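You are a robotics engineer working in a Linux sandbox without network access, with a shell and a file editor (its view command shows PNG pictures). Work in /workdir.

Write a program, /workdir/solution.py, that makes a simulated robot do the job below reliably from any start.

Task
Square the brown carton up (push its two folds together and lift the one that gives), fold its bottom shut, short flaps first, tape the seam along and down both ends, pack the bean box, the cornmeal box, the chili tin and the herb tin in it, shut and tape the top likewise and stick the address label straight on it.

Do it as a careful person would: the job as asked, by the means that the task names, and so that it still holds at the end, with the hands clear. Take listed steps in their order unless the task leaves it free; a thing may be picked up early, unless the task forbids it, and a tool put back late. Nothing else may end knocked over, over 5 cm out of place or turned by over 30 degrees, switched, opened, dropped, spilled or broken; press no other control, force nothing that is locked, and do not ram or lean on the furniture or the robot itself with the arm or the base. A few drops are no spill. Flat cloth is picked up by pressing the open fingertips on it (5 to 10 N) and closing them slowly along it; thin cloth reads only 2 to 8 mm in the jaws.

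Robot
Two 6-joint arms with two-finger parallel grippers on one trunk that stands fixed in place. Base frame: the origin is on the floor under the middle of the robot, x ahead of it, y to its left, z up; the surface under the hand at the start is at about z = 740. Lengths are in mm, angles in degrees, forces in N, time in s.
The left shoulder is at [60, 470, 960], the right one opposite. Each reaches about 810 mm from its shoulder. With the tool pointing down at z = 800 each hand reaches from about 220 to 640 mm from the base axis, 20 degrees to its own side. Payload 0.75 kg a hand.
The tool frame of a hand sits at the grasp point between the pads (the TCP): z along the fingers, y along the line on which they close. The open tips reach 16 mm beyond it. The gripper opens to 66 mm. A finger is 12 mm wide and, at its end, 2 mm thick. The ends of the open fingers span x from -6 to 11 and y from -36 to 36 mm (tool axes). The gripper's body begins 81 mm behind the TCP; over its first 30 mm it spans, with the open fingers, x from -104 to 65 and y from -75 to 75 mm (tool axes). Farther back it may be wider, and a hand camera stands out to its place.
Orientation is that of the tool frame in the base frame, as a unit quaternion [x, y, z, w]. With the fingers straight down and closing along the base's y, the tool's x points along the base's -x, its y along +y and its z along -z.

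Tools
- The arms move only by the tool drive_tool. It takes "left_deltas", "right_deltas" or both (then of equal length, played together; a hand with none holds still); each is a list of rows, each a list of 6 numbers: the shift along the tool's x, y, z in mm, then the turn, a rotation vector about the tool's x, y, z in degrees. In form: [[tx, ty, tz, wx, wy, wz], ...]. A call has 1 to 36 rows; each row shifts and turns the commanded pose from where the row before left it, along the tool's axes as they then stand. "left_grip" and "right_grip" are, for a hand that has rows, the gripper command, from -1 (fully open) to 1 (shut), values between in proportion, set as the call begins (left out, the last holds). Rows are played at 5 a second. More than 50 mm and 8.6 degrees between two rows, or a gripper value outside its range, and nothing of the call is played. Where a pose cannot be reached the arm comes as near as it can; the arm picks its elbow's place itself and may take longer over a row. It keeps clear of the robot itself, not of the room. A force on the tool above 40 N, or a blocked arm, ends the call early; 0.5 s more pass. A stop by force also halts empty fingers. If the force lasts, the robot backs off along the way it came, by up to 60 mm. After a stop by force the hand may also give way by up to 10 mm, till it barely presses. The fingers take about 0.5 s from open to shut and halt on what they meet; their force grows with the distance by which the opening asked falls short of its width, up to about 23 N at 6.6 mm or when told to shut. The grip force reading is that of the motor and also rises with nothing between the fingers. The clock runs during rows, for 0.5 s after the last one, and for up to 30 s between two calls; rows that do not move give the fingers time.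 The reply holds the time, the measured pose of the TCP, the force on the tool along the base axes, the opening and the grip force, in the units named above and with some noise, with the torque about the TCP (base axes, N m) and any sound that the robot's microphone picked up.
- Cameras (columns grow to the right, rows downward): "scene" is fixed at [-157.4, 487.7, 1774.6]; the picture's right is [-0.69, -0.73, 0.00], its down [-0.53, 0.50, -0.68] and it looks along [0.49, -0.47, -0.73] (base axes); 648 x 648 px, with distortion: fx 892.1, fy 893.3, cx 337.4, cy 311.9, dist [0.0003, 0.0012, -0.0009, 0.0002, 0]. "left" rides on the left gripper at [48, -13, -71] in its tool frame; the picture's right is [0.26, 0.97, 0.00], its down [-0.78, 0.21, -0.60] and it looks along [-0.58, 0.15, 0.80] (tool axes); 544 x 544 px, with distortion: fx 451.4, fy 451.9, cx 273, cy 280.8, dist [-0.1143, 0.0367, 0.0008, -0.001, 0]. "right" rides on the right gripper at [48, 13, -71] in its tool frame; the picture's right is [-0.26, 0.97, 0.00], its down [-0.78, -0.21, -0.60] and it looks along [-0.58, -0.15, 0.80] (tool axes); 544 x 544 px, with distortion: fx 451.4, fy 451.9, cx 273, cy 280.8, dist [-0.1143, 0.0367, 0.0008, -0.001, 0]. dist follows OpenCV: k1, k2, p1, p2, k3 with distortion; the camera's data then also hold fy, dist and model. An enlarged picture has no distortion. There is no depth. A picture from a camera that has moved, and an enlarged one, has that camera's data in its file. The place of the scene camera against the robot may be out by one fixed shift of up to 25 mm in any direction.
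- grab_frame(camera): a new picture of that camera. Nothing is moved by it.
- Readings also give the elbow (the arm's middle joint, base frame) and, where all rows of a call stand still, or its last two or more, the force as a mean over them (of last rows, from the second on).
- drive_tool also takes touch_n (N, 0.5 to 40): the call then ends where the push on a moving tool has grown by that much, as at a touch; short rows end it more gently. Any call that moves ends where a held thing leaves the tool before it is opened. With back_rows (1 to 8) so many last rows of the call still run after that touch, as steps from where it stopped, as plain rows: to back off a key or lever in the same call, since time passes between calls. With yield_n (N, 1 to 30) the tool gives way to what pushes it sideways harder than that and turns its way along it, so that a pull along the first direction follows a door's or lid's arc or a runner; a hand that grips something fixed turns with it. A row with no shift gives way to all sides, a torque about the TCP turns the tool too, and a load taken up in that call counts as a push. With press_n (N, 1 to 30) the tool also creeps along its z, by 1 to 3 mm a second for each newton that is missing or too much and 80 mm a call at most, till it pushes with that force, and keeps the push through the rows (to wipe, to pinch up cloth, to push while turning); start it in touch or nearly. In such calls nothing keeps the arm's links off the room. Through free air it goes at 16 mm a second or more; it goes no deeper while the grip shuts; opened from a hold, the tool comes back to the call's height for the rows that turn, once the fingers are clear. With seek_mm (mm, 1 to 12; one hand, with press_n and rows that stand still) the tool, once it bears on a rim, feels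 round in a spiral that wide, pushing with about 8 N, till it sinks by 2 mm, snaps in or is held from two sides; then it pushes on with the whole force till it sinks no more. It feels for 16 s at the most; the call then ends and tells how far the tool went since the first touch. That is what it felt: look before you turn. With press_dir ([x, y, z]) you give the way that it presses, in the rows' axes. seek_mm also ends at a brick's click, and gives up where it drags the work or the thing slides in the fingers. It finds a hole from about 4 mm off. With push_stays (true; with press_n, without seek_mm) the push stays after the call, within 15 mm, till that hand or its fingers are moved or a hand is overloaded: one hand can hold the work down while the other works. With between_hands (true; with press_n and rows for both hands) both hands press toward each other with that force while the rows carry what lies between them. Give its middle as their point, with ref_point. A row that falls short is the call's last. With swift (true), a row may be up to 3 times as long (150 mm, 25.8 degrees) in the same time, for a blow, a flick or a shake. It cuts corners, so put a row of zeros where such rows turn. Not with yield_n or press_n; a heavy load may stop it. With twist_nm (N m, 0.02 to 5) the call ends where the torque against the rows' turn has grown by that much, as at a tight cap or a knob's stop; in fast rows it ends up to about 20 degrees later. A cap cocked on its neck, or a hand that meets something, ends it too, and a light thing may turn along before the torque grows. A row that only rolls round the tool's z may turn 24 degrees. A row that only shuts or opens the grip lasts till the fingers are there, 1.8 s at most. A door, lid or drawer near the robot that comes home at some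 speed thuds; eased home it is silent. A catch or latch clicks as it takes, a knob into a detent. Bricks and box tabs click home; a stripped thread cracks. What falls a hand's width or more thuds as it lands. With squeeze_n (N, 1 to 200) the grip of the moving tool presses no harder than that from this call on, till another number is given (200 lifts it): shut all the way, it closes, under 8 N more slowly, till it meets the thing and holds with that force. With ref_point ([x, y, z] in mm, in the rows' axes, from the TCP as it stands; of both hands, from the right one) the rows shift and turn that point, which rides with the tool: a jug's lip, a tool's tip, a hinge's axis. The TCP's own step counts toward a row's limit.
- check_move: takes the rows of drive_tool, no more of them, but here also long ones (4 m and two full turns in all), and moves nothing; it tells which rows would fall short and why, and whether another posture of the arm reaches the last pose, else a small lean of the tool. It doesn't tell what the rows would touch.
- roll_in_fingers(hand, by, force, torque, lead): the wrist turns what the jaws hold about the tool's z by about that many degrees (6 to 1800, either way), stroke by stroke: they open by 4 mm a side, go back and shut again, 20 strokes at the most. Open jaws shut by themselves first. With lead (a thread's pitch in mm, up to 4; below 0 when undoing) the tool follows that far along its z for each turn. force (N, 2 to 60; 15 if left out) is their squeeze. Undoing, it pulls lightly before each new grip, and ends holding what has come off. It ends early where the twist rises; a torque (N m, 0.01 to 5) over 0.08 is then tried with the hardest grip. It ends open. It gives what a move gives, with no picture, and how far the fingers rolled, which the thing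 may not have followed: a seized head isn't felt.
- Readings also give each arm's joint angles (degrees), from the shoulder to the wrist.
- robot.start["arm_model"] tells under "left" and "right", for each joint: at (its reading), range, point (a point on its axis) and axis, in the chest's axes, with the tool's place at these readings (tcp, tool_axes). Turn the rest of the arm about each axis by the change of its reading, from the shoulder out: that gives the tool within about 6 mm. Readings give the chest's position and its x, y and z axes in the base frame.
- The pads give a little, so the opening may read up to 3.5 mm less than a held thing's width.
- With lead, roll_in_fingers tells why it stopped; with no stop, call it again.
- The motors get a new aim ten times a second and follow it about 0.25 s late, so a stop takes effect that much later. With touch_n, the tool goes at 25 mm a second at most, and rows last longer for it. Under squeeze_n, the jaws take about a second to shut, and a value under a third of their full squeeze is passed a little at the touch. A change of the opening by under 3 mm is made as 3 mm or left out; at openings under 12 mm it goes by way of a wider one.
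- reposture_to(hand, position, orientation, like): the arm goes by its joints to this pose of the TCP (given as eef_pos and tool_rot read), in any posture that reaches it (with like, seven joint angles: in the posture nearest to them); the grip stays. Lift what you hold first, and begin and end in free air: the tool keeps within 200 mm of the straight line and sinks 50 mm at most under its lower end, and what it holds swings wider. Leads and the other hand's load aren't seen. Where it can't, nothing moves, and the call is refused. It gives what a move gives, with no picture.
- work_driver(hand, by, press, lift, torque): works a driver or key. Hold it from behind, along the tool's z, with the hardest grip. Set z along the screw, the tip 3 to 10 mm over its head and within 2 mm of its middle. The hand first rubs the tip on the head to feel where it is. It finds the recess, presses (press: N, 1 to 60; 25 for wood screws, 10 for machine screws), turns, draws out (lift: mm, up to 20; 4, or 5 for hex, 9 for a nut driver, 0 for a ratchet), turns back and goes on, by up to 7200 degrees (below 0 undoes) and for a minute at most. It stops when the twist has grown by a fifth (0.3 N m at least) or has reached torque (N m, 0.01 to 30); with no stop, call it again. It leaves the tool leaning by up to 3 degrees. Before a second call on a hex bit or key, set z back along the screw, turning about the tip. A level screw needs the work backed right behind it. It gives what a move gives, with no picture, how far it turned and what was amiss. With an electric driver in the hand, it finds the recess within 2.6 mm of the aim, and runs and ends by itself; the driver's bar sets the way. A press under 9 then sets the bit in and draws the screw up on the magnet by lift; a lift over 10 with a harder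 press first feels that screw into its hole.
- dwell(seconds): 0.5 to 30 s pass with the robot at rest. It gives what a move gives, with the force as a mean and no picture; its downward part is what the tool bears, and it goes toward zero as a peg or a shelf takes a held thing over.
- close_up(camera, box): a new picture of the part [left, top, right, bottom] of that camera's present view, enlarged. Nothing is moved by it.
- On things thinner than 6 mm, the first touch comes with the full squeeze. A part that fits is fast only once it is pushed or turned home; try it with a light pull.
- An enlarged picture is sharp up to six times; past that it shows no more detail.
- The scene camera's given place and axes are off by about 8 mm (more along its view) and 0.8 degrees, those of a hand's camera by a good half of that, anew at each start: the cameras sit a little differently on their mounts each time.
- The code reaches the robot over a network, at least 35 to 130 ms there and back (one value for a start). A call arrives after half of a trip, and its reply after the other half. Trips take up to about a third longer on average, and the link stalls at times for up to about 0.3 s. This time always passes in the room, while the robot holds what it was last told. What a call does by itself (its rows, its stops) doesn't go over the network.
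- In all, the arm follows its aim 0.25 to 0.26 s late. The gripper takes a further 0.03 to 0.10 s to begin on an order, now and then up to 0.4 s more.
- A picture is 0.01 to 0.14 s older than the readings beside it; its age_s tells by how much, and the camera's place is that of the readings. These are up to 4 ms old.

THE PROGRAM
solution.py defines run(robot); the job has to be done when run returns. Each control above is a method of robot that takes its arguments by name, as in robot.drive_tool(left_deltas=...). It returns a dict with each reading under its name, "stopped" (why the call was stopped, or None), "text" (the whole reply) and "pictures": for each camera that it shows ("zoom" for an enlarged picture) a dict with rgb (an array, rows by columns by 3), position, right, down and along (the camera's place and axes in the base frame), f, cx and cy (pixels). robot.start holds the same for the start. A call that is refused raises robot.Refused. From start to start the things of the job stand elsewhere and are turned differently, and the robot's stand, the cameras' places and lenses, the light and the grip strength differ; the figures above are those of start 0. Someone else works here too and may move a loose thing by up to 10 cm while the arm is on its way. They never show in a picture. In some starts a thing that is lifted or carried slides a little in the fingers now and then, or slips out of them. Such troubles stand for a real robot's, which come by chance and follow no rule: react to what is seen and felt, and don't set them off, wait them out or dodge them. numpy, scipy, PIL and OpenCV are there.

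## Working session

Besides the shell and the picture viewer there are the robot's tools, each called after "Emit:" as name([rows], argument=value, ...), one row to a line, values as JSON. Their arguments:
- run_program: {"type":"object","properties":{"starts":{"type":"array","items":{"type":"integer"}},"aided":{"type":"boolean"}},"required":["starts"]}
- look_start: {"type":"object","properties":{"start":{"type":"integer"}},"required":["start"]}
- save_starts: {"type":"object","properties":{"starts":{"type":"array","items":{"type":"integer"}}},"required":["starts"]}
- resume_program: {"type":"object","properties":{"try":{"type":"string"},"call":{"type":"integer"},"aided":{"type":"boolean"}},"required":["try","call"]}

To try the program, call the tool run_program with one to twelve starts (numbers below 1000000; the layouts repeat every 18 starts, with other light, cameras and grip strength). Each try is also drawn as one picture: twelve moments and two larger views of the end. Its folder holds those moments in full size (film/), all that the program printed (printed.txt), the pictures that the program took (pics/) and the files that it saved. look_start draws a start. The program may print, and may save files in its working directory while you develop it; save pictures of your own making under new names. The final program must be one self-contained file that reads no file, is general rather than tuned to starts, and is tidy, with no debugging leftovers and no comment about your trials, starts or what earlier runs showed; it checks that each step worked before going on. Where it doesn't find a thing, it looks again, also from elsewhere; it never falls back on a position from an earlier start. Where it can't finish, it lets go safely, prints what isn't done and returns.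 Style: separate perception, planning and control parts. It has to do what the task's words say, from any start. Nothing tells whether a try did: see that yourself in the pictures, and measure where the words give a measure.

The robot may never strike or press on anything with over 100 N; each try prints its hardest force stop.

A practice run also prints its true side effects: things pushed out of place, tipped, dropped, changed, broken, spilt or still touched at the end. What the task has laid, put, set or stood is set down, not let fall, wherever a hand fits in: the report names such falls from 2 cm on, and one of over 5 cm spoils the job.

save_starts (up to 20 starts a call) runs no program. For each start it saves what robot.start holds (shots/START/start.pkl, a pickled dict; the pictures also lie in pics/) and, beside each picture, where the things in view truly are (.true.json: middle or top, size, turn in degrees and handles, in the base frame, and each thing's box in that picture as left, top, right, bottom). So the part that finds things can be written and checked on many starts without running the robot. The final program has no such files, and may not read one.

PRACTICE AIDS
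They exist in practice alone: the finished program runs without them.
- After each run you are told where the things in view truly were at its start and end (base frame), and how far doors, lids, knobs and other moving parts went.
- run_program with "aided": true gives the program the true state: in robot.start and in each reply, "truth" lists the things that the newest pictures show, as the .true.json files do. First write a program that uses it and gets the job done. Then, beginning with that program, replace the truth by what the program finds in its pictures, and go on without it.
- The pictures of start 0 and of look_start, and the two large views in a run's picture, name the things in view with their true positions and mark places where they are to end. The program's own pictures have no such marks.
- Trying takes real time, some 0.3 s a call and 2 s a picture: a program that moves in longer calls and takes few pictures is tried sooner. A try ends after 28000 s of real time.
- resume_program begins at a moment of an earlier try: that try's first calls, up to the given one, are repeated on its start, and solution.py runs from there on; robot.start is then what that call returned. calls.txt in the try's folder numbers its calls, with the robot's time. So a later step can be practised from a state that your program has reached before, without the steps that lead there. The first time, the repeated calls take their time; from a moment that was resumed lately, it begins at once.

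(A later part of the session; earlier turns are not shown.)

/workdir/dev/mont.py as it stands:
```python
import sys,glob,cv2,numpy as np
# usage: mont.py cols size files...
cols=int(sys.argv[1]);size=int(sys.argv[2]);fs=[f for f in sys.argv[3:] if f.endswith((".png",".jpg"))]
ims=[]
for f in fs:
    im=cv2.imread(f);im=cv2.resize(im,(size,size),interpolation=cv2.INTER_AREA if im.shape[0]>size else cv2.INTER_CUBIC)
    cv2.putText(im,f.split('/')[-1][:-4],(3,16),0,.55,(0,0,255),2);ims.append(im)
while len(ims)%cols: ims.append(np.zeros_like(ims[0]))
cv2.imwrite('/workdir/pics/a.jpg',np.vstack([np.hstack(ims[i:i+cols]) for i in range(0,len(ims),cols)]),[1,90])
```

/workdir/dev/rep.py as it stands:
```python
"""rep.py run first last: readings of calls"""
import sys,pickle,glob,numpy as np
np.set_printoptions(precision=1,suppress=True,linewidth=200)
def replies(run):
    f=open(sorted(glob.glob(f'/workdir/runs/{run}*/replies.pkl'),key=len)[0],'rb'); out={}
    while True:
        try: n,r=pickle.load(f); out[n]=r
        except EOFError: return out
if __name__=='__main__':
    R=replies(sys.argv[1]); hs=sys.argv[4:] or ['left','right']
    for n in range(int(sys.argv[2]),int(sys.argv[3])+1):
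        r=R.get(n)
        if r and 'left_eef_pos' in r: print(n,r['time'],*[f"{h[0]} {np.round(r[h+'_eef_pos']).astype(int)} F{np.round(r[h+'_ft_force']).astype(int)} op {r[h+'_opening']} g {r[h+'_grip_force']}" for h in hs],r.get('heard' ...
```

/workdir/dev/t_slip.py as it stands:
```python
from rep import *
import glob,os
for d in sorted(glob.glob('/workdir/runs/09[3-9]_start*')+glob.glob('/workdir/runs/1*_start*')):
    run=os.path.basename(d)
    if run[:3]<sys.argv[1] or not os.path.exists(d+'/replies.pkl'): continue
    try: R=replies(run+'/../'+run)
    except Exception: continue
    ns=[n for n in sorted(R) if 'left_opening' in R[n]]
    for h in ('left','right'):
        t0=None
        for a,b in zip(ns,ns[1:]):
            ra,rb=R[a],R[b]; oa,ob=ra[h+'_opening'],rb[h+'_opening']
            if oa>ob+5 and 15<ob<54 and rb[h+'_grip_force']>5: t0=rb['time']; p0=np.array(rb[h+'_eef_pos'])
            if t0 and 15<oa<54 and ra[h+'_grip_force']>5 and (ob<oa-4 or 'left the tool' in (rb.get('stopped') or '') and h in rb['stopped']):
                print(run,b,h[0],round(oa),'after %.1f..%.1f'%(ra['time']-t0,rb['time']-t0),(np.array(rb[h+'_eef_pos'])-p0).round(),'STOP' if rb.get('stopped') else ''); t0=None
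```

```bash
cd /workdir/runs/109_start66; ../../py ../../dev/mont.py 2 544 v032_left.jpg v033_left.jpg v034_left.jpg v036_left.jpg; cat ../../parts/55_moves.py ../../parts/57_choices.py
```

```text
# ======================================================================================================================
# Planning: tool poses for each kind of move
# ======================================================================================================================

def tip_at(point, R, offset=(0, 0, 0)):
    """The tool pose that puts the shut fingers' tip, or a point at an offset from it, on a point."""
    return Pose(point - R @ (FINGERTIP + offset), R)


def pressing(pose, force):
    return Push(pose, np.asarray(force, float), pose @ FINGERTIP)


def gazes(hand, target, azimuth, tilt, distance):
    """Tool poses that show a target to the hand's camera from about one direction, each with its cost."""
    for swing, nod, farther, roll in itertools.product((0, -25, 25), (0, -12, 12, 24), (0, -60, 60), range(0, 360, 30)):
        along = lean(rot(Z, azimuth + swing) @ X, tilt + nod)
        camera = Pose(target - along * (distance + farther), axes(along, x=rot(Z, roll) @ X) @ rot(X, -8))
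        yield abs(swing) + 2 * abs(nod) + abs(farther) / 2, camera @ camera_mount(hand).inv()


def goods_grasp(turn, slant, depth, along=0):
    """The hand across a box or tin, in that thing's frame, slanted along it."""
    return tip_at(vec(along, 0, GOODS_HEIGHT - depth), rot(Z, turn) @ rot(Y, slant) @ axes(-Z, y=Y))


def hover(grasp):
    """Short of a grasp, where the hand's camera shows the thing between the fingers."""
    return grasp @ Pose((30, 0, -90))


def flat_drag(spot, along, turn):
    """The shut right hand upright on the flat carton, at a place between its folds."""
    return tip_at(spot @ vec(0, along, 2 * CARD), spot.R @ axes(lean(Y, 6), x=rot(Z, turn) @ X))


def fold_stop(spot, corner):
    """The shut left hand with its tip on the table against the left fold; it leans out as the wall rises.

    At first the fingers' backs are nearly upright, since a tip that leads them wedges itself into the fold.
    """
    R = spot.R @ axes(lean(-Y, np.interp(corner, (20, 85), (19, 42))), x=-X)
    return tip_at(spot @ vec(0, HALF_LENGTH + 2, 1), R)


def squeeze_limit(spot, torque):
    """The push between the folds at which one of the arms' waists bears a torque, in N m."""
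    levers = [abs(np.cross(spot.p - Chain(hand).shoulder, spot.y)[2]) for hand in HANDS]
    return min(26.0, 1000 * torque / max(levers))


def right_fold(spot, corner):
    return spot @ vec(0, -HALF_LENGTH - 2 * HALF_WIDTH * cosd(corner), CARD + 2 * HALF_WIDTH * sind(corner))


def fold_hook(spot, corner):
    """The open right hand with its outer finger behind the right fold."""
    hang = np.interp(corner, (12, 45), (0, 6))
    return tip_at(right_fold(spot, corner) - Z * hang, spot.R @ axes(lean(Y, 15), x=-X), (0, -FULL_OPENING / 2, 0))


def top_drag(spot, corner):
    """The open right hand with its inner fingertip on the lying tube's upper wall."""
    R = spot.R @ axes(lean(Y, np.interp(corner, (88, 108), (4, -4))), x=-X)
    return tip_at(right_fold(spot, corner) + spot.R @ vec(0, 63, CARD), R, (0, FULL_OPENING / 2 + 1, 0))


def flap_pinch(tube):
    """The right hand on the lying tube's right short flap, in the carton's frame."""
    R = axes(-Z * sind(38) + Y * cosd(38), y=X)
    return tip_at(tube.pose.inv() @ (tube.hinge(NEAR) @ vec(0, 0, FLAP - 18)), R)


def turning_up(tube, goal):
    """Frames that take the carton from lying to standing. Its far edge stays on the table while its weight would skew it."""
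    middle, frames = Pose(-Z * WALL / 2), []
    first, last = (tube.pose @ middle).p, (goal.pose @ middle).p
    for share in np.linspace(0, 1, 13)[1:]:
        R = rot(Z, share * wrap(goal.pose.yaw - tube.pose.yaw)) @ tube.pose.R @ rot(X, 90 * share)
        frame = Pose(first + share * (last - first), R) @ middle.inv()
        lowest = np.vstack(Carton(frame, tube.corner).solids())[:, 2].min()
        frames.append(frame.moved(Z * (TABLE + np.interp(share, (0.65, 0.85), (-1, 15)) - lowest)))
    return frames


def finger_back(point, toward, angle, overhang, roll):
    """The shut hand, leaning toward a level direction, with its lower finger's back on a point short of the tip."""
    R = axes(lean(toward, angle), x=roll * np.cross(toward, Z))
    under = -unit(toward) * cosd(angle) - Z * sind(angle)
    return tip_at(point - under * (FINGER_SLOPE * overhang + 2), R, (0, 0, -overhang))


def flap_pull(carton, side, angle, sense, roll, depth, slant=46):
    """The hand that draws a flap toward itself, inward (sense 1) or outward (-1): over its edge, then on its face."""
    hinge = carton.hinge(side)
    flap = hinge @ Pose(R=rot(Y, -sense * angle))
    toward = rot(Z, np.interp(angle, (50, 90), (-15, 0)) * (side == NEAR)) @ (sense * hinge.x)
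    if angle <= 62:
        return finger_back(flap @ vec(2 * sense, 0, FLAP) - Z * depth, toward, slant, 25, roll)
    return finger_back(flap @ vec(sense, 0, FLAP - 25) - Z * depth, toward,
                       np.interp(angle, (62, 90, 120), (slant, 30, 5)), 0, roll)


def flap_push(carton, side, angle, depth):
    """The hand that pushes a long flap shut from outside."""
    along, roll = (-40, 1) if side == LEFT else (25, -1)
    edge = carton.hinge(side) @ Pose(R=rot(Y, -angle)) @ vec(2, 0, FLAP) + carton.pose.x * along
    return finger_back(edge - Z * depth, -carton.hinge(side).x, np.interp(angle, (0, 30, 60, 85), (86, 78, 72, 66)),
                       np.interp(angle, (0, 50, 85), (25, 22, 12)), roll)


def flap_keep(carton, angle, force):
    """The shut left hand with its tip on the left flap's face, where the other flap cannot trap it."""
    point = carton.hinge(LEFT) @ Pose(R=rot(Y, -angle)) @ vec(2, 0, FLAP - 24) - carton.pose.x * 40
    return pressing(finger_back(point, -carton.hinge(LEFT).x, 56, 0, 1), -force * Z)


def seam_hold(carton, height):
    """The shut right hand with its tip across the seam, so that it keeps both long flaps down."""
    return finger_back(carton.pose @ vec(25, 14, CARD / 2 + height), carton.pose.y, 54, 0, -1)


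def short_flap_hold(carton, height):
    """The open right hand with one fingertip on each short flap."""
    R = carton.pose.R @ rot(Z, 10) @ axes(lean(X, 22), x=Y)
    return tip_at(carton.pose @ vec(46, -27, height), R, (0, np.sign(R[2, 1]) * (FULL_OPENING / 2 + 1), 0))


def straddle(carton, along, height):
    """The open left hand with one fingertip on each long flap."""
    toward = carton.pose.R @ rot(Z, -30 if along < 0 else -60) @ X
    return tip_at(carton.pose @ vec(along, 0, CARD / 2 + height), axes(lean(toward, 45), x=-toward), (5.5, 0, 0))


# The tool in the gun's frame: as it takes the handle, and amid the few degrees that the held gun can swing through.
GUN_GRASP = Pose((-184, 32.6, -9), axes(lean(X, 30), x=-X))
GUN_HELD = Pose((-185, 33.5, -12), axes(lean(X, 32.5), x=-X))
GUN_WEIGHT, GUN_CENTRE, ROLLER = 4.4, vec(-120, 45, 0), 12.0
# For each face that is taped: how steeply the handle stands, and how far the gun has swung sideways by then.
GUN_STANCES = {FAR: (92, 3), TOP: (76, -4), NEAR: (20, -9)}


def gun_at(carton, face, along, height, force=(0, 0)):
    """The hand that holds the roller on the seam's line, for a face of the carton.

    force is the roller's push along the seam and upward. The gun rocks in the fingers under it, so the hand turns on by as
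    much. It also leans a little to the side from which the pressed roller rights itself, and stays above the platform.
    """
    pitch, swung = GUN_STANCES[face]
    if face == NEAR:
        pitch += max(0, 815 - carton.pose.p[2] - height) / 5
    R = rot(Z, (carton.corner - 90) * (face != TOP)) @ axes(-Y, x=X * cosd(pitch) - Z * sind(pitch)) @ rot(Y, 2)
    gun = carton.pose @ Pose((along, -swung, height), R)
    hand, push = gun @ GUN_HELD, carton.pose.R @ vec(force[0], 0, force[1])
    torque = (np.cross(gun.p - hand.p, push) + np.cross(gun @ GUN_CENTRE - hand.p, GUN_WEIGHT * Z)) @ hand.z / 1000
    return Push(hand.turned(hand.z, np.sign(torque) * np.interp(abs(torque), (0, 0.55, 1.3), (0, 3.5, 17))), push, gun.p)


def gun_droop(opening):
    """How much lower than planned the roller lies on the near wall: a handle that rocks farther pries the fingers open."""
    return 5 * np.clip(opening - HANDLE_WIDTH - 0.9, 0, 2)


def wall_clamp(spot, hand, gap, roll):
    """The shut hand with its tip low on a long wall of the carton that stands on a spot; roll turns it about itself."""
    out = SIDE[hand] * Y
    R = spot.R @ axes(-out * cosd(12) - Z * sind(12), x=X * sind(roll) - Z * cosd(roll))
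    return tip_at(spot @ (out * (HALF_WIDTH + CARD + gap) + Z * (FLAP + 13)), R)


# For each of the goods: how far along the carton it goes, and on which side.
PACKING = {"bean box": (-47, 1), "cornmeal box": (-47, -1), "chili tin": (50, 1), "herb tin": (50, -1)}


def packing_grasps(name):
    """The shallow grasps with which the gripper fits into the carton."""
    return [goods_grasp(turn, slant, 15) for slant in (10, -25) for turn in range(0, 360, GOODS[name].period or 30)]


def packing_pose(carton, name, grasp):
    """The hand as it sets a box or tin into the carton: on its inner edge, the wrist leaning toward the carton's middle."""
    along, side = PACKING[name]
    edge = Pose((along, side * 13, 2 - WALL), rot(X, side * 16))
    return carton.pose @ edge @ level(0, side * GOODS_WIDTH / 2, 0, -heading(along * grasp.z)) @ grasp


def label_pinch(frame, along, height):
    """The left hand on the label's free end, closing across its faces; frame lies amid the label."""
    return tip_at(frame @ vec(along, 0, height), frame.R @ rot(Y, 36) @ rot(Z, -15) @ axes(X, y=Z))


def dab(frame, along, height):
    """The shut right hand with its tip on the label, amid which frame lies."""
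    return tip_at(frame @ vec(along, 0, height), frame.R @ axes(lean(vec(-0.3, 1, 0), 25), x=-Y))
# ======================================================================================================================
# Planning: where the work is done
# ======================================================================================================================

Sites = namedtuple("Sites", "flat tube station")


def gap_between(blocks, others):
    balls = np.vstack([block.balls(10) for block in blocks])
    return min((other.distance(balls[:, :3]) - balls[:, 3]).min() for other in others)


def rate_squaring(spaces, flat, tube):
    """How well each part of the work goes if the carton is opened on one spot and bent over and picked up at another."""
    lying = Carton.lying(tube, 90)
    runs = (("left", [fold_stop(flat, 2).moved(flat.y * 12), fold_stop(flat, 45)]),
            ("left", [fold_stop(flat.blend(tube, 0.5), 66), fold_stop(tube, 88)]),
            ("right", [fold_hook(flat, 2), fold_hook(flat, 45), fold_hook(tube, 88)]),
            ("right", [top_drag(tube, 90), top_drag(tube, 135)]),
            ("right", [(lying.pose @ flap_pinch(lying)).ahead(-back).moved(-Y * 7) for back in (0, 40)]))
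    gaps = [gap_between(shape.blocks(), spaces["left"].blocks) for shape in (Carton.lying(flat, 2), Carton.lying(tube, 135))]
    return vec(*gaps, *(spaces[hand].rate(poses) for hand, poses in runs))


def upright_spot(station):
    """Where the carton stands once it is turned over: it is lower then, and the gun needs more room before it."""
    return level(408, station.p[1] - 5, TABLE, -2)


def rate_station(spaces, spot):
    """How well the standing carton can be shut, taped and turned over on a spot."""
    upright = upright_spot(spot)
    top, bottom = Carton.standing(upright, 90, (0,) * 4, True), Carton.standing(spot, 90, (0,) * 4, False)
    turn = (spot.moved(Z * 60), 14, 90), (spot.moved(Z * 110), 0, 180), (upright, 0, 270), (upright, 14, 270)
    runs = [(hand, [wall_clamp(place, hand, gap, roll) for place, gap, roll in turn]) for hand in HANDS]
    for carton in (top, bottom):
        runs += [("left", [straddle(carton, -55, 0)]), ("left", [flap_push(carton, LEFT, angle, 0) for angle in (0, 40, 85)]),
                 ("right", [flap_push(carton, RIGHT, angle, 0) for angle in (0, 40, 85)]),
                 ("right", [gun_at(carton, *place).pose for place in ((FAR, 140, -48), (FAR, 140, 40), (TOP, -110, 15))])]
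    return min(gap_between(top.body(), spaces["left"].blocks), *(spaces[hand].rate(poses) for hand, poses in runs))


def choose_sites(spaces, found):
    """The spots for the flat carton, the lying tube and the standing carton that leave the arms most room."""
    def merit(flat, tube):
        effort = 0 if flat is found else 6 + norm(flat.p - level(395, -120, TABLE).p) / 30 + abs(flat.yaw) / 5
        return np.minimum(rate_squaring(spaces, flat, tube), 12).sum() - effort - abs(tube.p[1] + 200) / 20

    flats = [level(x, y, TABLE, yaw) for x in (370, 385, 400) for y in (-175, -150, -120, -90) for yaw in (0, -8)]
    pairs = [(flat, flat.moved(flat.y * (y - flat.p[1]))) for flat in flats + [found] * int(-13 < found.yaw < 6)
             for y in (-200, -215, -230) if y < flat.p[1] + 5]
    stations = [level(x, y, TABLE, yaw) for x in (380, 390) for y in (-145, -155, -165) for yaw in (-8, -2)]
    station = max(stations, key=lambda spot: min(rate_station(spaces, spot), 15) - abs(spot.p[1] + 155) / 20)
    return Sites(*max(pairs, key=lambda pair: merit(*pair)), station)


def clamping_spot(spaces, spot):
    """The spot near that of the standing carton on which both hands have room to clamp it low down."""
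    def merit(near):
        ratings = [spaces[hand].rate([wall_clamp(near, hand, gap, 90) for gap in (0, 14)], 12) for hand in HANDS]
        return min(ratings) - norm(near.p - spot.p) / 8

    return max((spot.moved(vec(-x, -y, 0)) for x in (0, 15, 30) for y in (0, 15, 30, 45)), key=merit)


def working_room(sites, found):
    """Blocks on the table that have to be free of goods."""
    room = [Box(found.blend(sites.flat, share), (-140, -275, 0), (140, 125, 50)) for share in np.linspace(0, 1, 4)]
    room += [Box(sites.flat, (-40, 0, 0), (40, HALF_LENGTH + 130, 50)), Box(sites.tube, (-140, -150, 0), (140, HALF_LENGTH + 65, 50))]
    return room + [Box(sites.station, (-160, -125, 0), (180, 125, 50)), Box(sites.station, (-55, 0, 0), (75, HALF_WIDTH + 135, 50)),
                   Box(upright_spot(sites.station), (-125, 0, 0), (0, HALF_WIDTH + 160, 50))]


def free_places(scene, name, room):
    """Spots on the bare table where a box or tin stands clear of the room and of all else, the nearest first."""
    kind, now = GOODS[name], scene.spots[name]
    length, width = kind.blocks[0][1][:2]
    rim = rectangle(length, width, GOODS_HEIGHT / 2)[::10]
    spots = [level(x, y, TABLE, yaw) for x, y in scene.bare[scene.bare.sum(1) % 20 == 0]
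             for yaw in (range(0, 180, 30) if kind.period else [0])]
    points = np.array([spot @ rim for spot in spots])
    free = cKDTree(scene.bare).query(points[..., :2])[0].max(1) < 7.5
    free &= points[..., 0].min(1) > 255
    for blocks, margin in ((room, 2), (scene.blocks((name, "table", "flat carton")), 32)):
        for block in blocks:
            free &= block.distance(points).min(1) > margin
    return sorted(itertools.compress(spots, free), key=lambda spot: norm(spot.p - now.p) + abs(wrap(spot.yaw - now.yaw, 180)) / 2)


def rate_pick(space, grasp):
    return space.rate([hover(grasp), grasp.ahead(-40), grasp, grasp.moved(Z * 70)], 12)


def best_grasp(space, spot, grasps):
    """The rating of the best of some grasps of a thing on a spot, and that grasp; the earlier one of equals."""
    return max(((rate_pick(space, spot @ grasp), grasp) for grasp in grasps), key=lambda pair: pair[0])


def goods_grasps(name, slants=(0, 12, -12, 24, -24, 36, -36, 48, -48), along=0):
    return [goods_grasp(turn, slant, 20, along) for slant in slants for turn in range(0, 360, GOODS[name].period or 30)]


def ways_to_take(spaces, name, spot):
    """Lists of ways to lift a box or tin, as hand, skew and grasp; the surer lists first.

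    A box that has no room for a hand over its middle is taken off centre, or else a little skew: it then rights itself.
    """
    centred, aside, skews = goods_grasps(name), [], []
    if GOODS[name].period:
        aside = goods_grasps(name, along=24) + goods_grasps(name, along=-24)
        skews = [BASE.turned(axis, angle, Z * GOODS_HEIGHT / 2) for axis in (X, Z) for angle in (11, -11)]
    for choice, grasps, least in (([BASE], centred, 6), ([BASE], aside, 6), ([BASE], centred + aside, 0),
                                  (skews, centred + aside, 3), ([BASE], centred + aside, -4)):
        yield [(hand, skew, grasp) for skew in choice for grasp in grasps for hand in HANDS
               if rate_pick(spaces[hand], spot @ skew @ grasp) > least]


def plan_shift(spaces, name, spot, places):
    """A way to lift a box or tin and the first of the places that it can be taken to; None if there is none."""
    for ways in filter(None, ways_to_take(spaces, name, spot)):
        rolls = [spaces[hand].arm.chain.solve(spot @ skew @ grasp)[5] for hand, skew, grasp in ways]
        places, candidates = itertools.tee(places)
        for place in candidates:
            for ((hand, skew, grasp), roll), turn in itertools.product(zip(ways, rolls), range(0, 360, GOODS[name].period or 90)):
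                turned = place.turned(Z, turn)
                q = spaces[hand].arm.chain.solve(turned @ grasp)
                if slack(q) > 3 and abs(q[5] - roll) < 150 and rate_pick(spaces[hand], turned @ grasp) > 9:
                    return hand, skew, grasp, turned
    return None


def handy_gun_spot(chain, spot):
    """A spot of the lying gun, turned about its grip just so far that the wrist can follow the ways to it and away."""
    def turned(turn):
        return spot.turned(Z, turn, spot @ GUN_GRASP.p)

    def merit(turn):
        gun = turned(turn).moved(Z * GUN_HEIGHT)
        poses = [(gun @ GUN_GRASP).ahead(-back) for back in (0, 45, 90)]
        poses += [(gun @ GUN_HELD).moved(Z * rise) for rise in (7, 40, 70, 110)]
        return min(3, *(slack(chain.solve(pose)) for pose in poses)) - abs(turn) / 5

    return turned(max((0, 3, -3, 6, -6, 9, -9, 12, -12), key=merit))
```

View /workdir/pics/a.jpg

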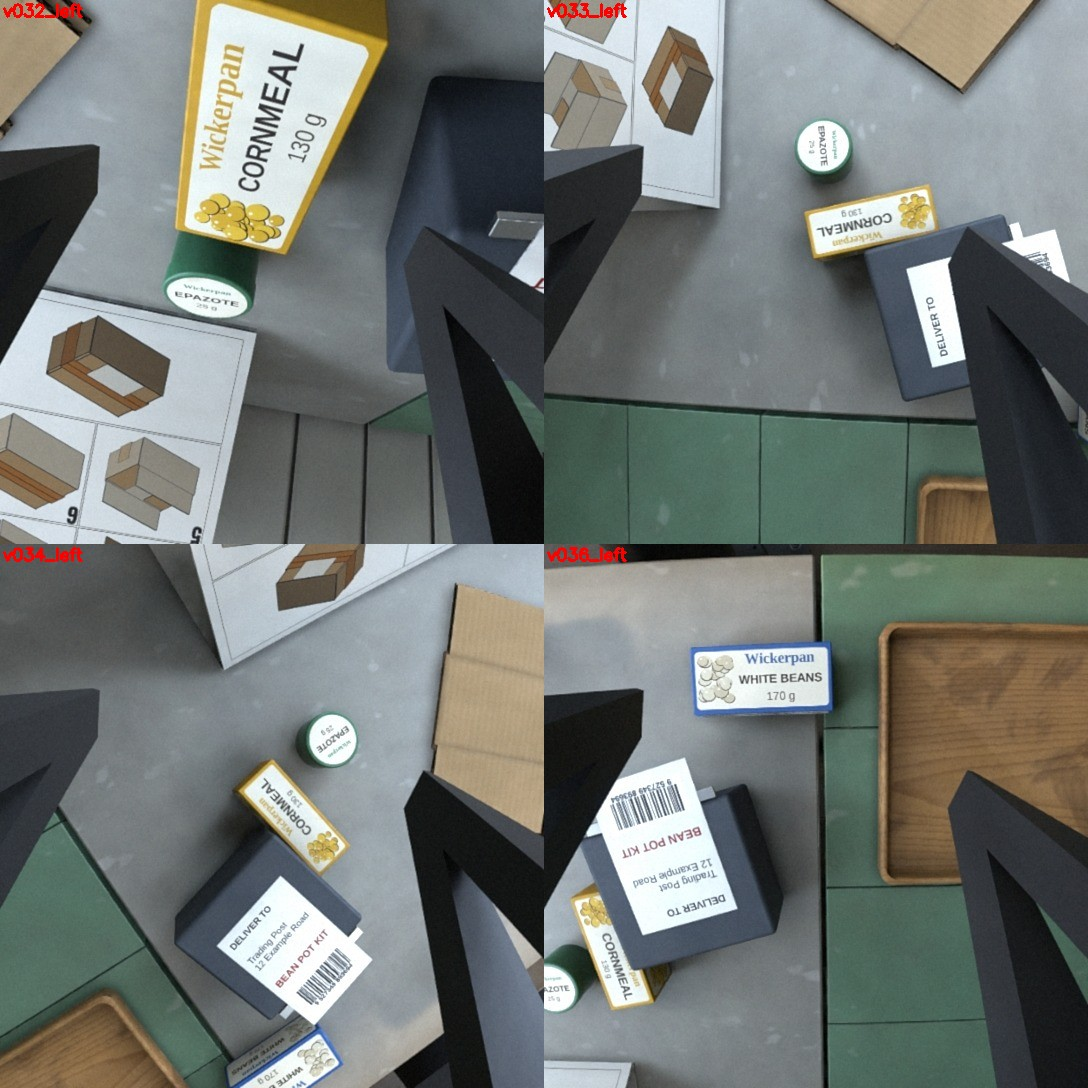

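```bash
cd /workdir; ./py dev/t_slip.py 099 | cut -c1-120; for d in runs/108_start* runs/109_start*; do echo "${d##*/}: $(grep -E "before (06|13)tape|\| bare" $d/log.txt | sed -E "s/.*before (..)tape.*/[\1]/; s/.*bare \{'T': ([0-9]+), 'F': ([0-9]+), 'N': ([0-9]+)\}/T\1F\2N\3/" | tr '\n' ' ')"; done
```

```text
099_start10 243 r 22 after 0.0..3.3 [ 12.   1. 128.] STOP
099_start12 90 l 50 after 0.0..1.8 [-1.  5. 49.] 
099_start12 103 l 42 after 0.0..2.4 [-2.  7. 53.] 
099_start3 74 l 49 after 0.0..2.4 [-1. -1. 70.] STOP
101_start13 81 l 49 after 0.0..1.7 [-1. -0. 60.] STOP
101_start13 92 l 49 after 0.0..3.3 [ 1. -3. 71.] STOP
101_start3 437 l 49 after 1.6..3.6 [-90. -63.  65.] STOP
101_start3 475 r 49 after 0.0..2.6 [-0. -1. 67.] STOP
101_start4 268 r 27 after 25.8..27.0 [ 95. 417. 348.] 
101_start4 815 r 26 after 26.8..28.0 [139. 423. 270.] 
101_start4 849 r 22 after 0.0..2.2 [-4.  1. 81.] STOP
104_start24 87 l 49 after 1.6..5.0 [111. 169. 256.] STOP
104_start24 208 r 26 after 28.1..31.3 [209. 388. 387.] 
104_start28 78 l 49 after 5.1..6.8 [122. 242.  20.] STOP
104_start30 91 l 49 after 0.0..2.1 [-2.  1. 63.] STOP
104_start35 90 l 49 after 0.0..1.9 [ 1. -2. 72.] STOP
104_start35 952 r 22 after 3.4..7.0 [-25. 367. 392.] STOP
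108_start45 228 r 26 after 0.0..1.4 [ 1. -0.  1.] 
108_start46 359 l 49 after 0.0..2.5 [ 2. -1. 70.] STOP
108_start46 538 r 22 after 1.4..4.0 [ 9. -0. 87.] STOP
108_start46 580 r 26 after 0.0..1.4 [0. 0. 0.] 
108_start50 426 r 26 after 0.0..1.4 [ 0. -0.  0.] 
109_start56 608 r 26 after 0.0..1.4 [ 1. -1.  0.] 
109_start60 520 r 22 after 1.4..4.0 [ 5.  0. 87.] STOP
109_start60 691 r 26 after 0.0..1.4 [ 1. -0.  0.] 
109_start60 833 r 22 after 1.4..4.3 [  2.   1. 125.] STOP
109_start64 264 r 25 after 104.1..107.6 [-193.  356.  419.] 
109_start64 399 r 22 after 1.4..4.1 [  8.   2. 129.] STOP
109_start64 583 r 22 after 24.6..29.2 [ 33.  30. 147.] STOP
109_start66 88 l 49 after 1.6..4.3 [117.  53. 131.] STOP
109_start70 76 l 49 after 0.0..2.5 [-0. -0. 65.] STOP
108_start36: [06] T0F0N0 [13] T0F0N0 
108_start37: [06] T0F0N0 [13] T0F0N0 
108_start39: [06] T1F3N1 T1F3N1 T0F0N0 [13] T0F0N0 
108_start40: [06] T0F0N0 
108_start43: [06] T0F0N0 [13] T0F0N0 
108_start45: [06] T0F0N1 T0F0N1 T0F0N0 [13] T0F0N0 
108_start46: [06] T0F0N0 [13] T0F0N0 
108_start48: [06] T0F0N1 T0F0N0 [13] T0F0N0 
108_start50: [06] T0F0N1 T0F0N0 [13] T0F0N0 
108_start53: [06] T0F0N0 [13] T0F0N0 
109_start56: [06] T0F0N1 T0F0N0 [13] T0F0N0 
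109_start58: [06] T0F0N0 [13] T1F0N0 T0F0N0 
109_start59: [06] T1F3N0 T0F0N0 [13] T0F0N0 
109_start60: [06] T0F0N0 [13] T1F3N0 T1F3N0 T0F2N0 
109_start64: [06] T0F0N1 T0F0N1 T0F0N1 T0F0N1 T0F0N1 T0F0N1 
109_start66: 
109_start68: [06] T0F0N0 [13] T0F0N0 
109_start70: [06] T0F0N0 [13] T0F2N0 T0F0N0 
```

```bash
cd /workdir; for r in 108_start39 109_start59 109_start70 109_start58; do echo "=== $r"; awk '/before (06|13)tape/{p=1} /before (07|14)/{p=0} p' runs/$r/log.txt | grep -E "CK|find red|at -40|at -12|roll F|contrasts|RETRY" | sed -E 's/contrasts.*((( [-0-9na]+){9}) \|)/c\1/; s/ +/ /g' | cut -c1-170; done
```

```text
=== 108_start39
== CK 186 before 06tape t=436.0
 find red [ 596. -479.2 740. ] 9.1 score 1.7
 at -40 slant 36 rock -14 tcp [-186 33 -6] roller [124 17 -47] tilt -5 yaw -2 e [ 0 2 -9] Mz -1.06 F [ 7 1 -8] 24.9 [ 372 -147]
 at -12 slant 36 rock -16 tcp [-187 32 -6] roller [122 17 -13] tilt -5 yaw -2 e [ 0 3 -6] Mz -1.27 F [ 6 -1 -9] 25.8 [ 372 -147]
 roll F -44(-2) -40 -36 -32 -28(0) -24 -20 -16 -12(-0) -8 -4 0 4(4) 8 12
 find red [ 605.5 -472.6 740. ] 12.0 score 1.7
 at -40 slant 31 rock -0 tcp [-182 33 -8] roller [-44 5 14] tilt -0 yaw 0 e [ 2 0 -3] Mz -0.26 F [4 2 8] 21.9 [ 371 -148]
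 c 1 -0 0 76 73 6 62 70 11 | bare {'T': 1, 'F': 3, 'N': 1}
 find red [ 598.3 -463. 740. ] 15.4 score 1.33
 at -40 slant 37 rock -13 tcp [-182 33 -8] roller [122 19 -41] tilt -7 yaw -3 e [ 1 0 -7] Mz -0.98 F [ 6 0 -7] 24.3 snap [ 369 -150]
 at -12 slant 37 rock -17 tcp [-182 33 -8] roller [122 17 -9] tilt -6 yaw -3 e [ 0 2 -8] Mz -1.22 F [ 8 -1 -8] 25.5 [ 369 -150]
 roll F -44(-2) -40 -36 -32 -28(-1) -24 -20 -16 -12(0) -8 -4 0 4(5) 8 12
 RETRY 398 the tape did not take ['tape:2116']
 c -1 0 -1 77 77 3 61 71 8 | bare {'T': 1, 'F': 3, 'N': 1}
 find red [ 604.7 -467. 740. ] 12.9 score 1.38
 at -40 slant 31 rock -14 tcp [-183 33 -10] roller [122 -1 -43] tilt -0 yaw -1 e [ 1 1 -8] Mz -1.03 F [ 9 0 -7] 24.1 snap [ 368 -148]
 at -12 slant 31 rock -14 tcp [-183 33 -10] roller [123 -1 -9] tilt -0 yaw -1 e [ 1 2 -8] Mz -0.95 F [ 7 -1 -7] 24.3 [ 368 -149]
 roll F R -44(-3) -40 -36 -32R -28(-1) -24 -20 -16R -12(-0) -8 -4 0R 4(5) 8 12
 c 67 70 72 56 54 53 80 76 73 | bare {'T': 0, 'F': 0, 'N': 0}
== CK 751 before 13tape t=1415.6
 find red [ 596.7 -471.8 740. ] 9.1 score 1.6
 at -40 slant 34 rock -14 tcp [-187 33 -11] roller [125 6 -47] tilt -4 yaw 1 e [-2 3 -7] Mz -1.07 F [ 6 0 -8] 24.3 snap snap, [ 406 -154]
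 at -12 slant 35 rock -14 tcp [-187 33 -11] roller [125 7 -15] tilt -4 yaw 1 e [-1 4 -8] Mz -0.98 F [ 6 0 -8] 24.3 [ 406 -154]
 roll F R -44(2) -40R -36 -32R -28(2) -24 -20 -16 -12R(2) -8 -4 0 4R(7) 8 12
 c 65 68 70 55 53 52 56 49 43 | bare {'T': 0, 'F': 0, 'N': 0}
=== 109_start59
== CK 245 before 06tape t=541.6
 find red [ 585.6 -676. 740. ] 6.6 score 1.28
 at -40 slant 35 rock -13 tcp [-179 30 -5] roller [124 12 -37] tilt -4 yaw -3 e [ 3 -1 -7] Mz -1.17 F [ 8 0 -8] 24.9 [ 375 -151]
 at -12 slant 35 rock -15 tcp [-179 29 -5] roller [122 14 -5] tilt -4 yaw -2 e [ 1 3 -7] Mz -1.32 F [10 -1 -7] 25.3 [ 375 -151]
 roll F -44(-5) -40 -36 -32 -28(-3) -24 -20 -16 -12(-3) -8 -4 0 4(28) 8 12
 find red [ 586.4 -672. 740. ] 7.6 score 1.57
 at -40 slant 30 rock 0 tcp [-181 30 -7] roller [-47 1 14] tilt 1 yaw -1 e [ 3 -1 -3] Mz -0.20 F [ 2 1 11] 21.8 [ 375 -150]
 c -0 0 0 -0 0 0 75 72 66 | bare {'T': 1, 'F': 3, 'N': 0}
 find red [ 588. -680. 740.] 6.7 score 1.51
 at -40 slant 31 rock -14 tcp [-184 29 -8] roller [122 2 -44] tilt -0 yaw -2 e [ 0 3 -7] Mz -1.09 F [ 7 -1 -7] 24.4 snap [ 372 -152]
 at -12 slant 31 rock -13 tcp [-185 29 -7] roller [120 1 -11] tilt 0 yaw -2 e [-1 3 -8] Mz -0.95 F [ 8 -1 -6] 24.4 [ 372 -152]
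 roll F R -44(-1) -40 -36R -32 -28(1) -24 -20 -16R -12(1) -8 -4 0R 4(6) 8 12
 RETRY 488 the tape did not take ['tape:2137']
 c nan nan nan 52 49 48 79 75 71 | bare {'T': 0, 'F': 0, 'N': 0}
== CK 717 before 13tape t=1345.3
 find red [ 591.2 -682.4 740. ] 5.6 score 1.5
 at -40 slant 35 rock -12 tcp [-179 30 -5] roller [125 10 -39] tilt -4 yaw -1 e [ 1 1 -10] Mz -1.17 F [ 7 0 -8] 24.9 snap [ 419 -154]
 at -12 slant 34 rock -13 tcp [-180 30 -5] roller [126 10 -5] tilt -4 yaw -1 e [ 1 3 -9] Mz -1.24 F [ 9 1 -7] 24.9 [ 419 -154]
 roll F R -44(-4) -40 -36R -32 -28(-3) -24R -20 -16 -12(-2) -8 -4R 0 4(9) 8 12
 find red [ 588.8 -670.4 740. ] 8.5 score 1.55
 at -40 slant 30 rock 1 tcp [-182 29 -6] roller [-43 3 14] tilt 0 yaw -1 e [ 3 -1 -3] Mz -0.25 F [3 0 9] 21.8 [ 419 -154]
 c nan nan nan 44 44 46 51 44 39 | bare {'T': 0, 'F': 0, 'N': 0}
=== 109_start70
== CK 238 before 06tape t=514.0
 find red [ 587.2 -625.6 740. ] 6.8 score 1.27
 at -40 slant 32 rock -13 tcp [-186 30 -7] roller [121 1 -45] tilt -1 yaw -2 e [ 1 2 -8] Mz -0.99 F [ 6 -1 -8] 24.3 [ 386 -153]
 at -12 slant 33 rock -14 tcp [-186 30 -7] roller [123 3 -13] tilt -2 yaw -2 e [ 1 4 -6] Mz -0.84 F [ 4 -1 -7] 24.3 [ 385 -153]
 roll F R -44(-1) -40 -36 -32R -28(1) -24 -20 -16R -12(1) -8 -4 0 4R(5) 8 12
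 c 70 74 76 69 72 76 71 68 67 | bare {'T': 0, 'F': 0, 'N': 0}
== CK 561 before 13tape t=1110.3
 find red [ 599.2 -628. 740. ] 3.6 score 1.33
 at -40 slant 35 rock -14 tcp [-182 31 -4] roller [125 18 -40] tilt -5 yaw 1 e [-1 5 -6] Mz -0.95 F [ 8 1 -6] 25.1 snap [ 416 -150]
 at -12 slant 35 rock -16 tcp [-181 30 -4] roller [127 14 -7] tilt -4 yaw 0 e [ 0 3 -6] Mz -1.29 F [ 8 -1 -8] 25.5 [ 415 -150]
 roll F -44(-1) -40 -36 -32 -28(2) -24 -20 -16 -12(-2) -8 -4 0 4(24) 8 12
 find red [ 588.8 -620.8 740. ] 8.1 score 1.19
 at -40 slant 30 rock 1 tcp [-182 31 -5] roller [-42 4 13] tilt -0 yaw -1 e [ 4 -1 0] Mz -0.26 F [4 0 8] 21.7 [ 415 -150]
 c 0 1 7 -0 0 15 50 47 17 | bare {'T': 0, 'F': 2, 'N': 0}
 find red [ 585.6 -622.4 740. ] 8.1 score 1.35
 at -40 slant 33 rock -13 tcp [-186 30 -8] roller [126 5 -45] tilt -2 yaw 0 e [-1 4 -7] Mz -0.92 F [ 8 1 -7] 24.3 snap snap, [ 415 -150]
 at -12 slant 33 rock -14 tcp [-186 30 -7] roller [125 3 -15] tilt -2 yaw 0 e [ -2 5 -11] Mz -0.97 F [ 6 0 -8] 24.7 [ 415 -150]
 roll F R -44R(0) -40 -36 -32R -28(3) -24 -20 -16R -12(3) -8 -4 0 4R(24) 8 12
 RETRY 761 the tape did not take ['tape:2137']
 c 71 74 76 62 59 62 55 51 15 | bare {'T': 0, 'F': 0, 'N': 0}
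=== 109_start58
== CK 237 before 06tape t=523.3
 find red [ 594.4 -532. 740. ] 24.2 score 1.49
 at -40 slant 35 rock -15 tcp [-182 36 -17] roller [121 9 -44] tilt -4 yaw 0 e [-1 4 -9] Mz -0.92 F [ 6 0 -7] 24.8 [ 367 -167]
 at -12 slant 35 rock -16 tcp [-182 36 -18] roller [122 6 -11] tilt -4 yaw 0 e [-1 4 -9] Mz -0.85 F [ 7 0 -7] 24.8 [ 367 -167]
 roll F -44R(1) -40 -36 -32R -28(2) -24 -20 -16R -12(3) -8 -4 0R 4(8) 8 12
 c 63 65 66 53 50 52 67 56 48 | bare {'T': 0, 'F': 0, 'N': 0}
== CK 589 before 13tape t=1153.1
 find red [ 601.6 -548. 740. ] 17.1 score 1.77
 RETRY 595 stopped in row 3 (right hand): the held thing left the tool; the commanded pose is now the measured one ['tape:2125', 'take_gun:1992', 'grasp:1611', 'grip:1427
 RETRY 597 stopped in row 10 (right hand): the held thing left the tool; the commanded pose is now the measured one ['recover:1726', 'free_hands:1716', 'back_off:1513', '
 find red [ 589.8 -565. 740. ] 17.5 score 1.71
 find red [ 589.8 -565.8 740. ] 17.7 score 1.83
 RETRY 605 the tape gun is not in the hand ['recover:1726', 'free_hands:1719', 'check_hold:1635']
 find red [ 590.6 -569.8 740. ] 16.8 score 1.72
 at -40 slant 36 rock -16 tcp [-184 36 -16] roller [124 15 -47] tilt -5 yaw 3 e [-3 7 -9] Mz -0.75 F [ 7 0 -8] 25.5 snap [ 413 -168]
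 at -12 slant 36 rock -18 tcp [-184 36 -16] roller [126 12 -14] tilt -5 yaw 2 e [ -1 5 -11] Mz -0.87 F [ 7 0 -7] 25.8 [ 413 -168]
 roll F -44(4) -40 -36 -32 -28(5) -24 -20R -16 -12(4) -8 -4 0 4R(12) 8 12
 c 64 -0 70 51 48 13 46 45 15 | bare {'T': 1, 'F': 0, 'N': 0}
 find red [ 598.4 -534.4 740. ] 24.3 score 1.74
 at -40 slant 31 rock -1 tcp [-181 35 -14] roller [-41 4 14] tilt -0 yaw 1 e [ 2 -2 -2] Mz -0.29 F [4 1 8] 22.0 [ 413 -169]
 c 62 64 66 36 32 16 47 48 14 | bare {'T': 0, 'F': 0, 'N': 0}
```

```bash
cd /workdir; cat dev/tp.py; for r in 108_start45 108_start48 108_start50 109_start56 108_start36 109_start68 109_start58; do echo "=== $r"; awk '/before (06)tape/{p=1} /before (07|14)/{p=0} p' runs/$r/log.txt | grep -E "at -20|at -18|roll N|contrasts|RETRY" | sed -E 's/contrasts.*((( [-0-9na]+){6}) \|)/c\1/; s/ +/ /g' | cut -c1-150; done
```

```text
from stage import *
def held(slant,x=-184,z=-7): return Pose((x,32.6,z),axes(lean(X,slant),x=-X))
def gun_true(P,K):
    t=P.truth['red tape gun']; c=vec(*t['centre']); d=vec(*t['handles'][0])-c
    return c,d
def gun_fit(P,J):
    from scipy.optimize import least_squares
    H=J.hands; t=P.truth['red tape gun']; T=H.pose('right'); c=T.inv()@vec(*t['centre']); h=T.inv()@vec(*t['handles'][0])
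    def G(v): return Pose(v[2:],rot(Z,v[1])@held(v[0]).R.T)
    def res(v): g=G(v); return np.r_[g@vec(-141.5,50.5,0)-c,g@vec(-234.6,32.6,0)-h]
    v=least_squares(res,np.r_[35,0,GUN_HELD.inv().p]).x
    return v,T@G(v),G(v).inv().p
def glog(P,J,tag=''):
    H=J.hands; t=P.truth['red tape gun']; T=H.pose('right'); v,G,tcp=gun_fit(P,J); K=J.scene.carton
    c=vec(*P.truth['brown carton inside']['top']); g=level(c[0],c[1],K.pose.p[2],wrap(P.truth['brown carton']['yaw']-K.pose.yaw,180)+K.pose.yaw).inv()@G
    log(f'  {tag} slant {v[0]:.0f} rock {v[1]:.0f} tcp',tcp.round().astype(int),'roller',g.p.round().astype(int),'tilt %.0f yaw %.0f'%(np.degrees(g.z[2]),np.degrees(g.z[0])),'e',(T.p-H.arms['right'].aim.p).round().astype(int),'Mz %.2f'%(vec(*H.reply['right_moment'])@T.z),'F',H.force('right').round().astype(int),H.opening('right'),*H.sounds.split(),c[:2].astype(int)); H.sounds=''
def wound(K,place,Hd,wind,force):
    G=gun_at(K,*place); T=G@Hd
    return Push(T.turned(G.z,wind),K.pose.R@vec(*force),G.p)

def watch(P,J,every=False):
    """logs each roll with the places of its rips"""
    H=J.hands
    def see(t,x=0):
        if 'red tape gun' in P.truth: K=J.scene.carton; P.peek(K.pose.p+Z*40+X*x*.7,260); glog(P,J,t)
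    _roll=Job.roll
    def roll(s,carton,face,places,force,*a):
        k=0 if face==TOP else 1; out=['R' if H.heard('rip') else '']
        try:
            for n,(p,(r,ah)) in enumerate(zip(places,_roll(s,carton,face,places,force,*a))):
                out.append(f"{p[k]:.0f}{'R' if H.heard('rip') else ''}"+(f"({ah:.0f})" if n%4==0 else '')); H.sounds=H.sounds.replace('rip','')
                if n in(1,8,25) or (every and face==TOP and n%2): see(f'at {p[k]:.0f}',p[0])
                yield r,ah
        finally: log('  roll','FLNRT'[face],*out)
    Job.roll=roll
    _tc=sol.tape_contrast; got=[]
    def tc(v,s): c=_tc(v,s); got.append(c); return c
    sol.tape_contrast=tc
    _st=Job.sight_tape
    def st(s):
        got.clear(); b=_st(s); log('  contrasts',' '.join(f'{100*c:.0f}' for c in got),'| bare',{'FLNRT'[f]:len(v) for f,v in b.items()}); return b
    Job.sight_tape=st
    _sl=sol.slide
    def slide(v,m,a,span,*r):
        o=_sl(v,m,a,span,*r)
        if span<10 and getattr(P,'step',0)>0: log('   find',m[0][0],o[0].p,round(o[0].yaw,1),'score',round(o[1],2))
        return o
    sol.slide=slide
    _rc=Job.recover
    def attempt(s,step):
        for retry in range(s.RETRIES+1):
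            try:
                if retry: s.recover()
                return step()
            except Trouble as e:
                log('  RETRY',P.calls,e,[f'{f.name}:{f.lineno}' for f in traceback.extract_tb(e.__traceback__)[1:]])
                if J.scene.carton is not None or J.lying is not None: report(P,J)
                if retry==s.RETRIES: raise
    Job.attempt=attempt
    _ro=Space.route
    def route(s,goal):
        try: return _ro(s,goal)
        except Trouble: pickle.dump((s,goal),open(f'route_{P.calls}.pkl','wb')); raise
    Space.route=route
    _rr=Worker.reach_round
    def rr(s,h,p):
        o=_rr(s,h,p)
        if o is not p: log('  reach_round shifted',(o.p-p.p)@p.y)
        return o
    Worker.reach_round=rr
    return see
=== 108_start45
 at -20 slant 28 rock 8 tcp [-185 31 -16] roller [-130 -7 -23] tilt 1 yaw -4 e [ 0 0 -3] Mz 0.81 F [-6 0 -8] 22.2 [ 377 -151]
 at -18 slant 23 rock 8 tcp [-185 33 -17] roller [-131 -19 -11] tilt 2 yaw -8 e [-1 2 4] Mz 0.25 F [-7 1 2] 22.1 [ 377 -151]
 roll N -26R(-2) -20 -14R -9 -5(2) -3 -8 -13 -18(0) -23 -28 -33 -38(-6) -43
 c 52 48 8 58 65 2 | bare {'T': 0, 'F': 0, 'N': 1}
 at -20 slant 29 rock 5 tcp [-181 31 -12] roller [-129 5 -10] tilt 2 yaw -4 e [ 2 0 -2] Mz 0.83 F [ -5 1 -10] 22.2 [ 376 -150]
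 at -18 slant 28 rock -1 tcp [-180 31 -12] roller [-115 3 12] tilt 4 yaw -5 e [8 1 6] Mz -0.41 F [-3 3 2] 21.8 [ 376 -150]
 roll N -26R(-1) -20 -14 -9R -5(8) -3 -8 -13 -18(11) -23 -28 -33 -38(6) -43
 c 51 49 7 58 66 2 | bare {'T': 0, 'F': 0, 'N': 1}
 at -20 slant 30 rock 5 tcp [-181 31 -12] roller [-129 6 -13] tilt 1 yaw -3 e [ 1 1 -3] Mz 0.78 F [-6 0 -8] 22.2 [ 375 -148]
 roll N -26R(-1) -20 -14 -9 -5(8) -3 -8
 RETRY 485 the tape did not take ['tape:2116']
 c 61 59 58 52 48 22 | bare {'T': 0, 'F': 0, 'N': 0}
=== 108_start48
 at -20 slant 26 rock 13 tcp [-190 32 -14] roller [-131 -9 -36] tilt -1 yaw -8 e [ 2 1 -2] Mz 0.86 F [-3 2 -8] 23.9 snap, [ 385 -154]
 at -18 slant 23 rock 16 tcp [-190 34 -15] roller [-133 -17 -28] tilt -1 yaw -11 e [6 0 1] Mz 0.50 F [-4 1 -1] 25.3 [ 385 -155]
 roll N -26R(-1) -20 -14 -9 -5(5) -3 -8 -13 -18(6) -23 -28 -33 -38(6) -43
 c 0 52 7 -2 66 17 | bare {'T': 0, 'F': 0, 'N': 1}
 at -20 slant 29 rock 11 tcp [-181 33 -10] roller [-130 7 -28] tilt -1 yaw -5 e [ 8 -1 -2] Mz 0.62 F [-2 0 -8] 23.7 [ 384 -155]
 at -18 slant 27 rock 12 tcp [-181 35 -11] roller [-130 6 -12] tilt -1 yaw -7 e [5 1 4] Mz 0.19 F [-5 2 2] 23.9 [ 384 -155]
 roll N -26R(5) -20 -14 -9 -5R(7) -3 -8 -13 -18(7) -23 -28R -33 -38R(3) -43
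 c 47 43 44 60 52 46 | bare {'T': 0, 'F': 0, 'N': 0}
=== 108_start50
 at -20 slant 28 rock 11 tcp [-192 30 -15] roller [-130 -4 -31] tilt -1 yaw -6 e [-1 2 0] Mz 0.95 F [-5 2 -8] 22.9 snap, [ 388 -160]
 at -18 slant 24 rock 16 tcp [-193 31 -16] roller [-134 -14 -27] tilt -1 yaw -10 e [2 1 2] Mz 0.52 F [-4 2 1] 24.4 [ 388 -161]
 roll N -26R(-4) -20 -14 -9 -5(1) -3 -8 -13 -18(2) -23 -28 -33 -38(3) -43
 c 1 58 52 0 57 6 | bare {'T': 0, 'F': 0, 'N': 1}
 at -20 slant 30 rock 11 tcp [-185 31 -11] roller [-131 7 -29] tilt -1 yaw -4 e [ 5 -2 -2] Mz 0.81 F [-4 0 -9] 23.3 [ 388 -160]
 at -18 slant 27 rock 10 tcp [-186 32 -12] roller [-131 3 -12] tilt -0 yaw -6 e [0 2 6] Mz -0.10 F [-5 1 3] 22.9 [ 388 -160]
 roll N -26R(1) -20 -14 -9 -5R(4) -3 -8 -13 -18(3) -23R -28 -33 -38R(1) -43
 c 35 31 29 75 65 59 | bare {'T': 0, 'F': 0, 'N': 0}
=== 109_start56
 at -20 slant 29 rock 10 tcp [-195 31 -15] roller [-130 -1 -31] tilt -1 yaw -4 e [ 0 0 -3] Mz 0.99 F [-4 0 -8] 22.1 [ 380 -170]
 at -18 slant 27 rock 13 tcp [-196 32 -15] roller [-132 -9 -29] tilt -1 yaw -6 e [1 2 2] Mz 0.56 F [-6 1 0] 23.2 [ 381 -165]
 roll N -26R(-3) -20 -14 -9 -5R(2) -3 -8 -13R -18(1) -23 -28 -33 -38(0) -43
 c 63 58 7 75 77 5 | bare {'T': 0, 'F': 0, 'N': 1}
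 at -20 slant 31 rock 11 tcp [-191 31 -12] roller [-130 3 -31] tilt -1 yaw -4 e [ 4 -2 -2] Mz 0.90 F [ -4 1 -10] 23.1 [ 381 -165]
 at -18 slant 28 rock 12 tcp [-191 33 -12] roller [-131 1 -25] tilt -1 yaw -6 e [4 0 1] Mz 0.44 F [-5 0 0] 23.6 [ 381 -165]
 roll N -26R(1) -20 -14 -9 -5R(3) -3 -8 -13 -18R(4) -23 -28 -33R -38(4) -43
 c 49 48 50 63 56 50 | bare {'T': 0, 'F': 0, 'N': 0}
=== 108_start36
 at -20 slant 33 rock 9 tcp [-191 31 -10] roller [-130 14 -24] tilt -2 yaw 0 e [-1 1 1] Mz 0.79 F [-7 4 -5] 22.4 [ 376 -149]
 at -18 slant 30 rock 10 tcp [-191 31 -11] roller [-129 4 -24] tilt -1 yaw -3 e [2 1 1] Mz 0.44 F [-5 1 0] 22.8 [ 376 -149]
 roll N R -26(-4) -20 -14 -9 -5R(2) -3 -8 -13 -18R(2) -23 -28 -33R -38(2) -43
 c 63 62 60 77 71 72 | bare {'T': 0, 'F': 0, 'N': 0}
=== 109_start68
 at -20 slant 29 rock 10 tcp [-186 30 -11] roller [-131 8 -29] tilt -1 yaw -5 e [ 1 0 -3] Mz 0.98 F [ -6 2 -10] 22.9 [ 387 -162]
 at -18 slant 25 rock 9 tcp [-186 31 -12] roller [-130 0 -10] tilt 0 yaw -8 e [-1 3 7] Mz -0.03 F [-6 1 4] 22.9 [ 387 -162]
 roll N R -26(-1) -20 -14 -9R -5(1) -3 -8 -13 -18(0) -23 -28R -33 -38R(-4) -43
 c 37 37 39 51 48 42 | bare {'T': 0, 'F': 0, 'N': 0}
=== 109_start58
 at -20 slant 29 rock 9 tcp [-184 33 -12] roller [-130 1 -28] tilt -0 yaw -3 e [ 4 -1 -3] Mz 0.88 F [-5 0 -8] 23.0 [ 367 -169]
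 at -18 slant 26 rock 11 tcp [-184 34 -12] roller [-131 -4 -24] tilt -0 yaw -6 e [4 0 1] Mz 0.44 F [-4 0 -1] 23.2 [ 367 -168]
 roll N -26R(2) -20 -14 -9 -5R(4) -3 -8 -13 -18R(4) -23 -28 -33R -38(4) -43
 c 53 50 52 67 56 48 | bare {'T': 0, 'F': 0, 'N': 0}
```

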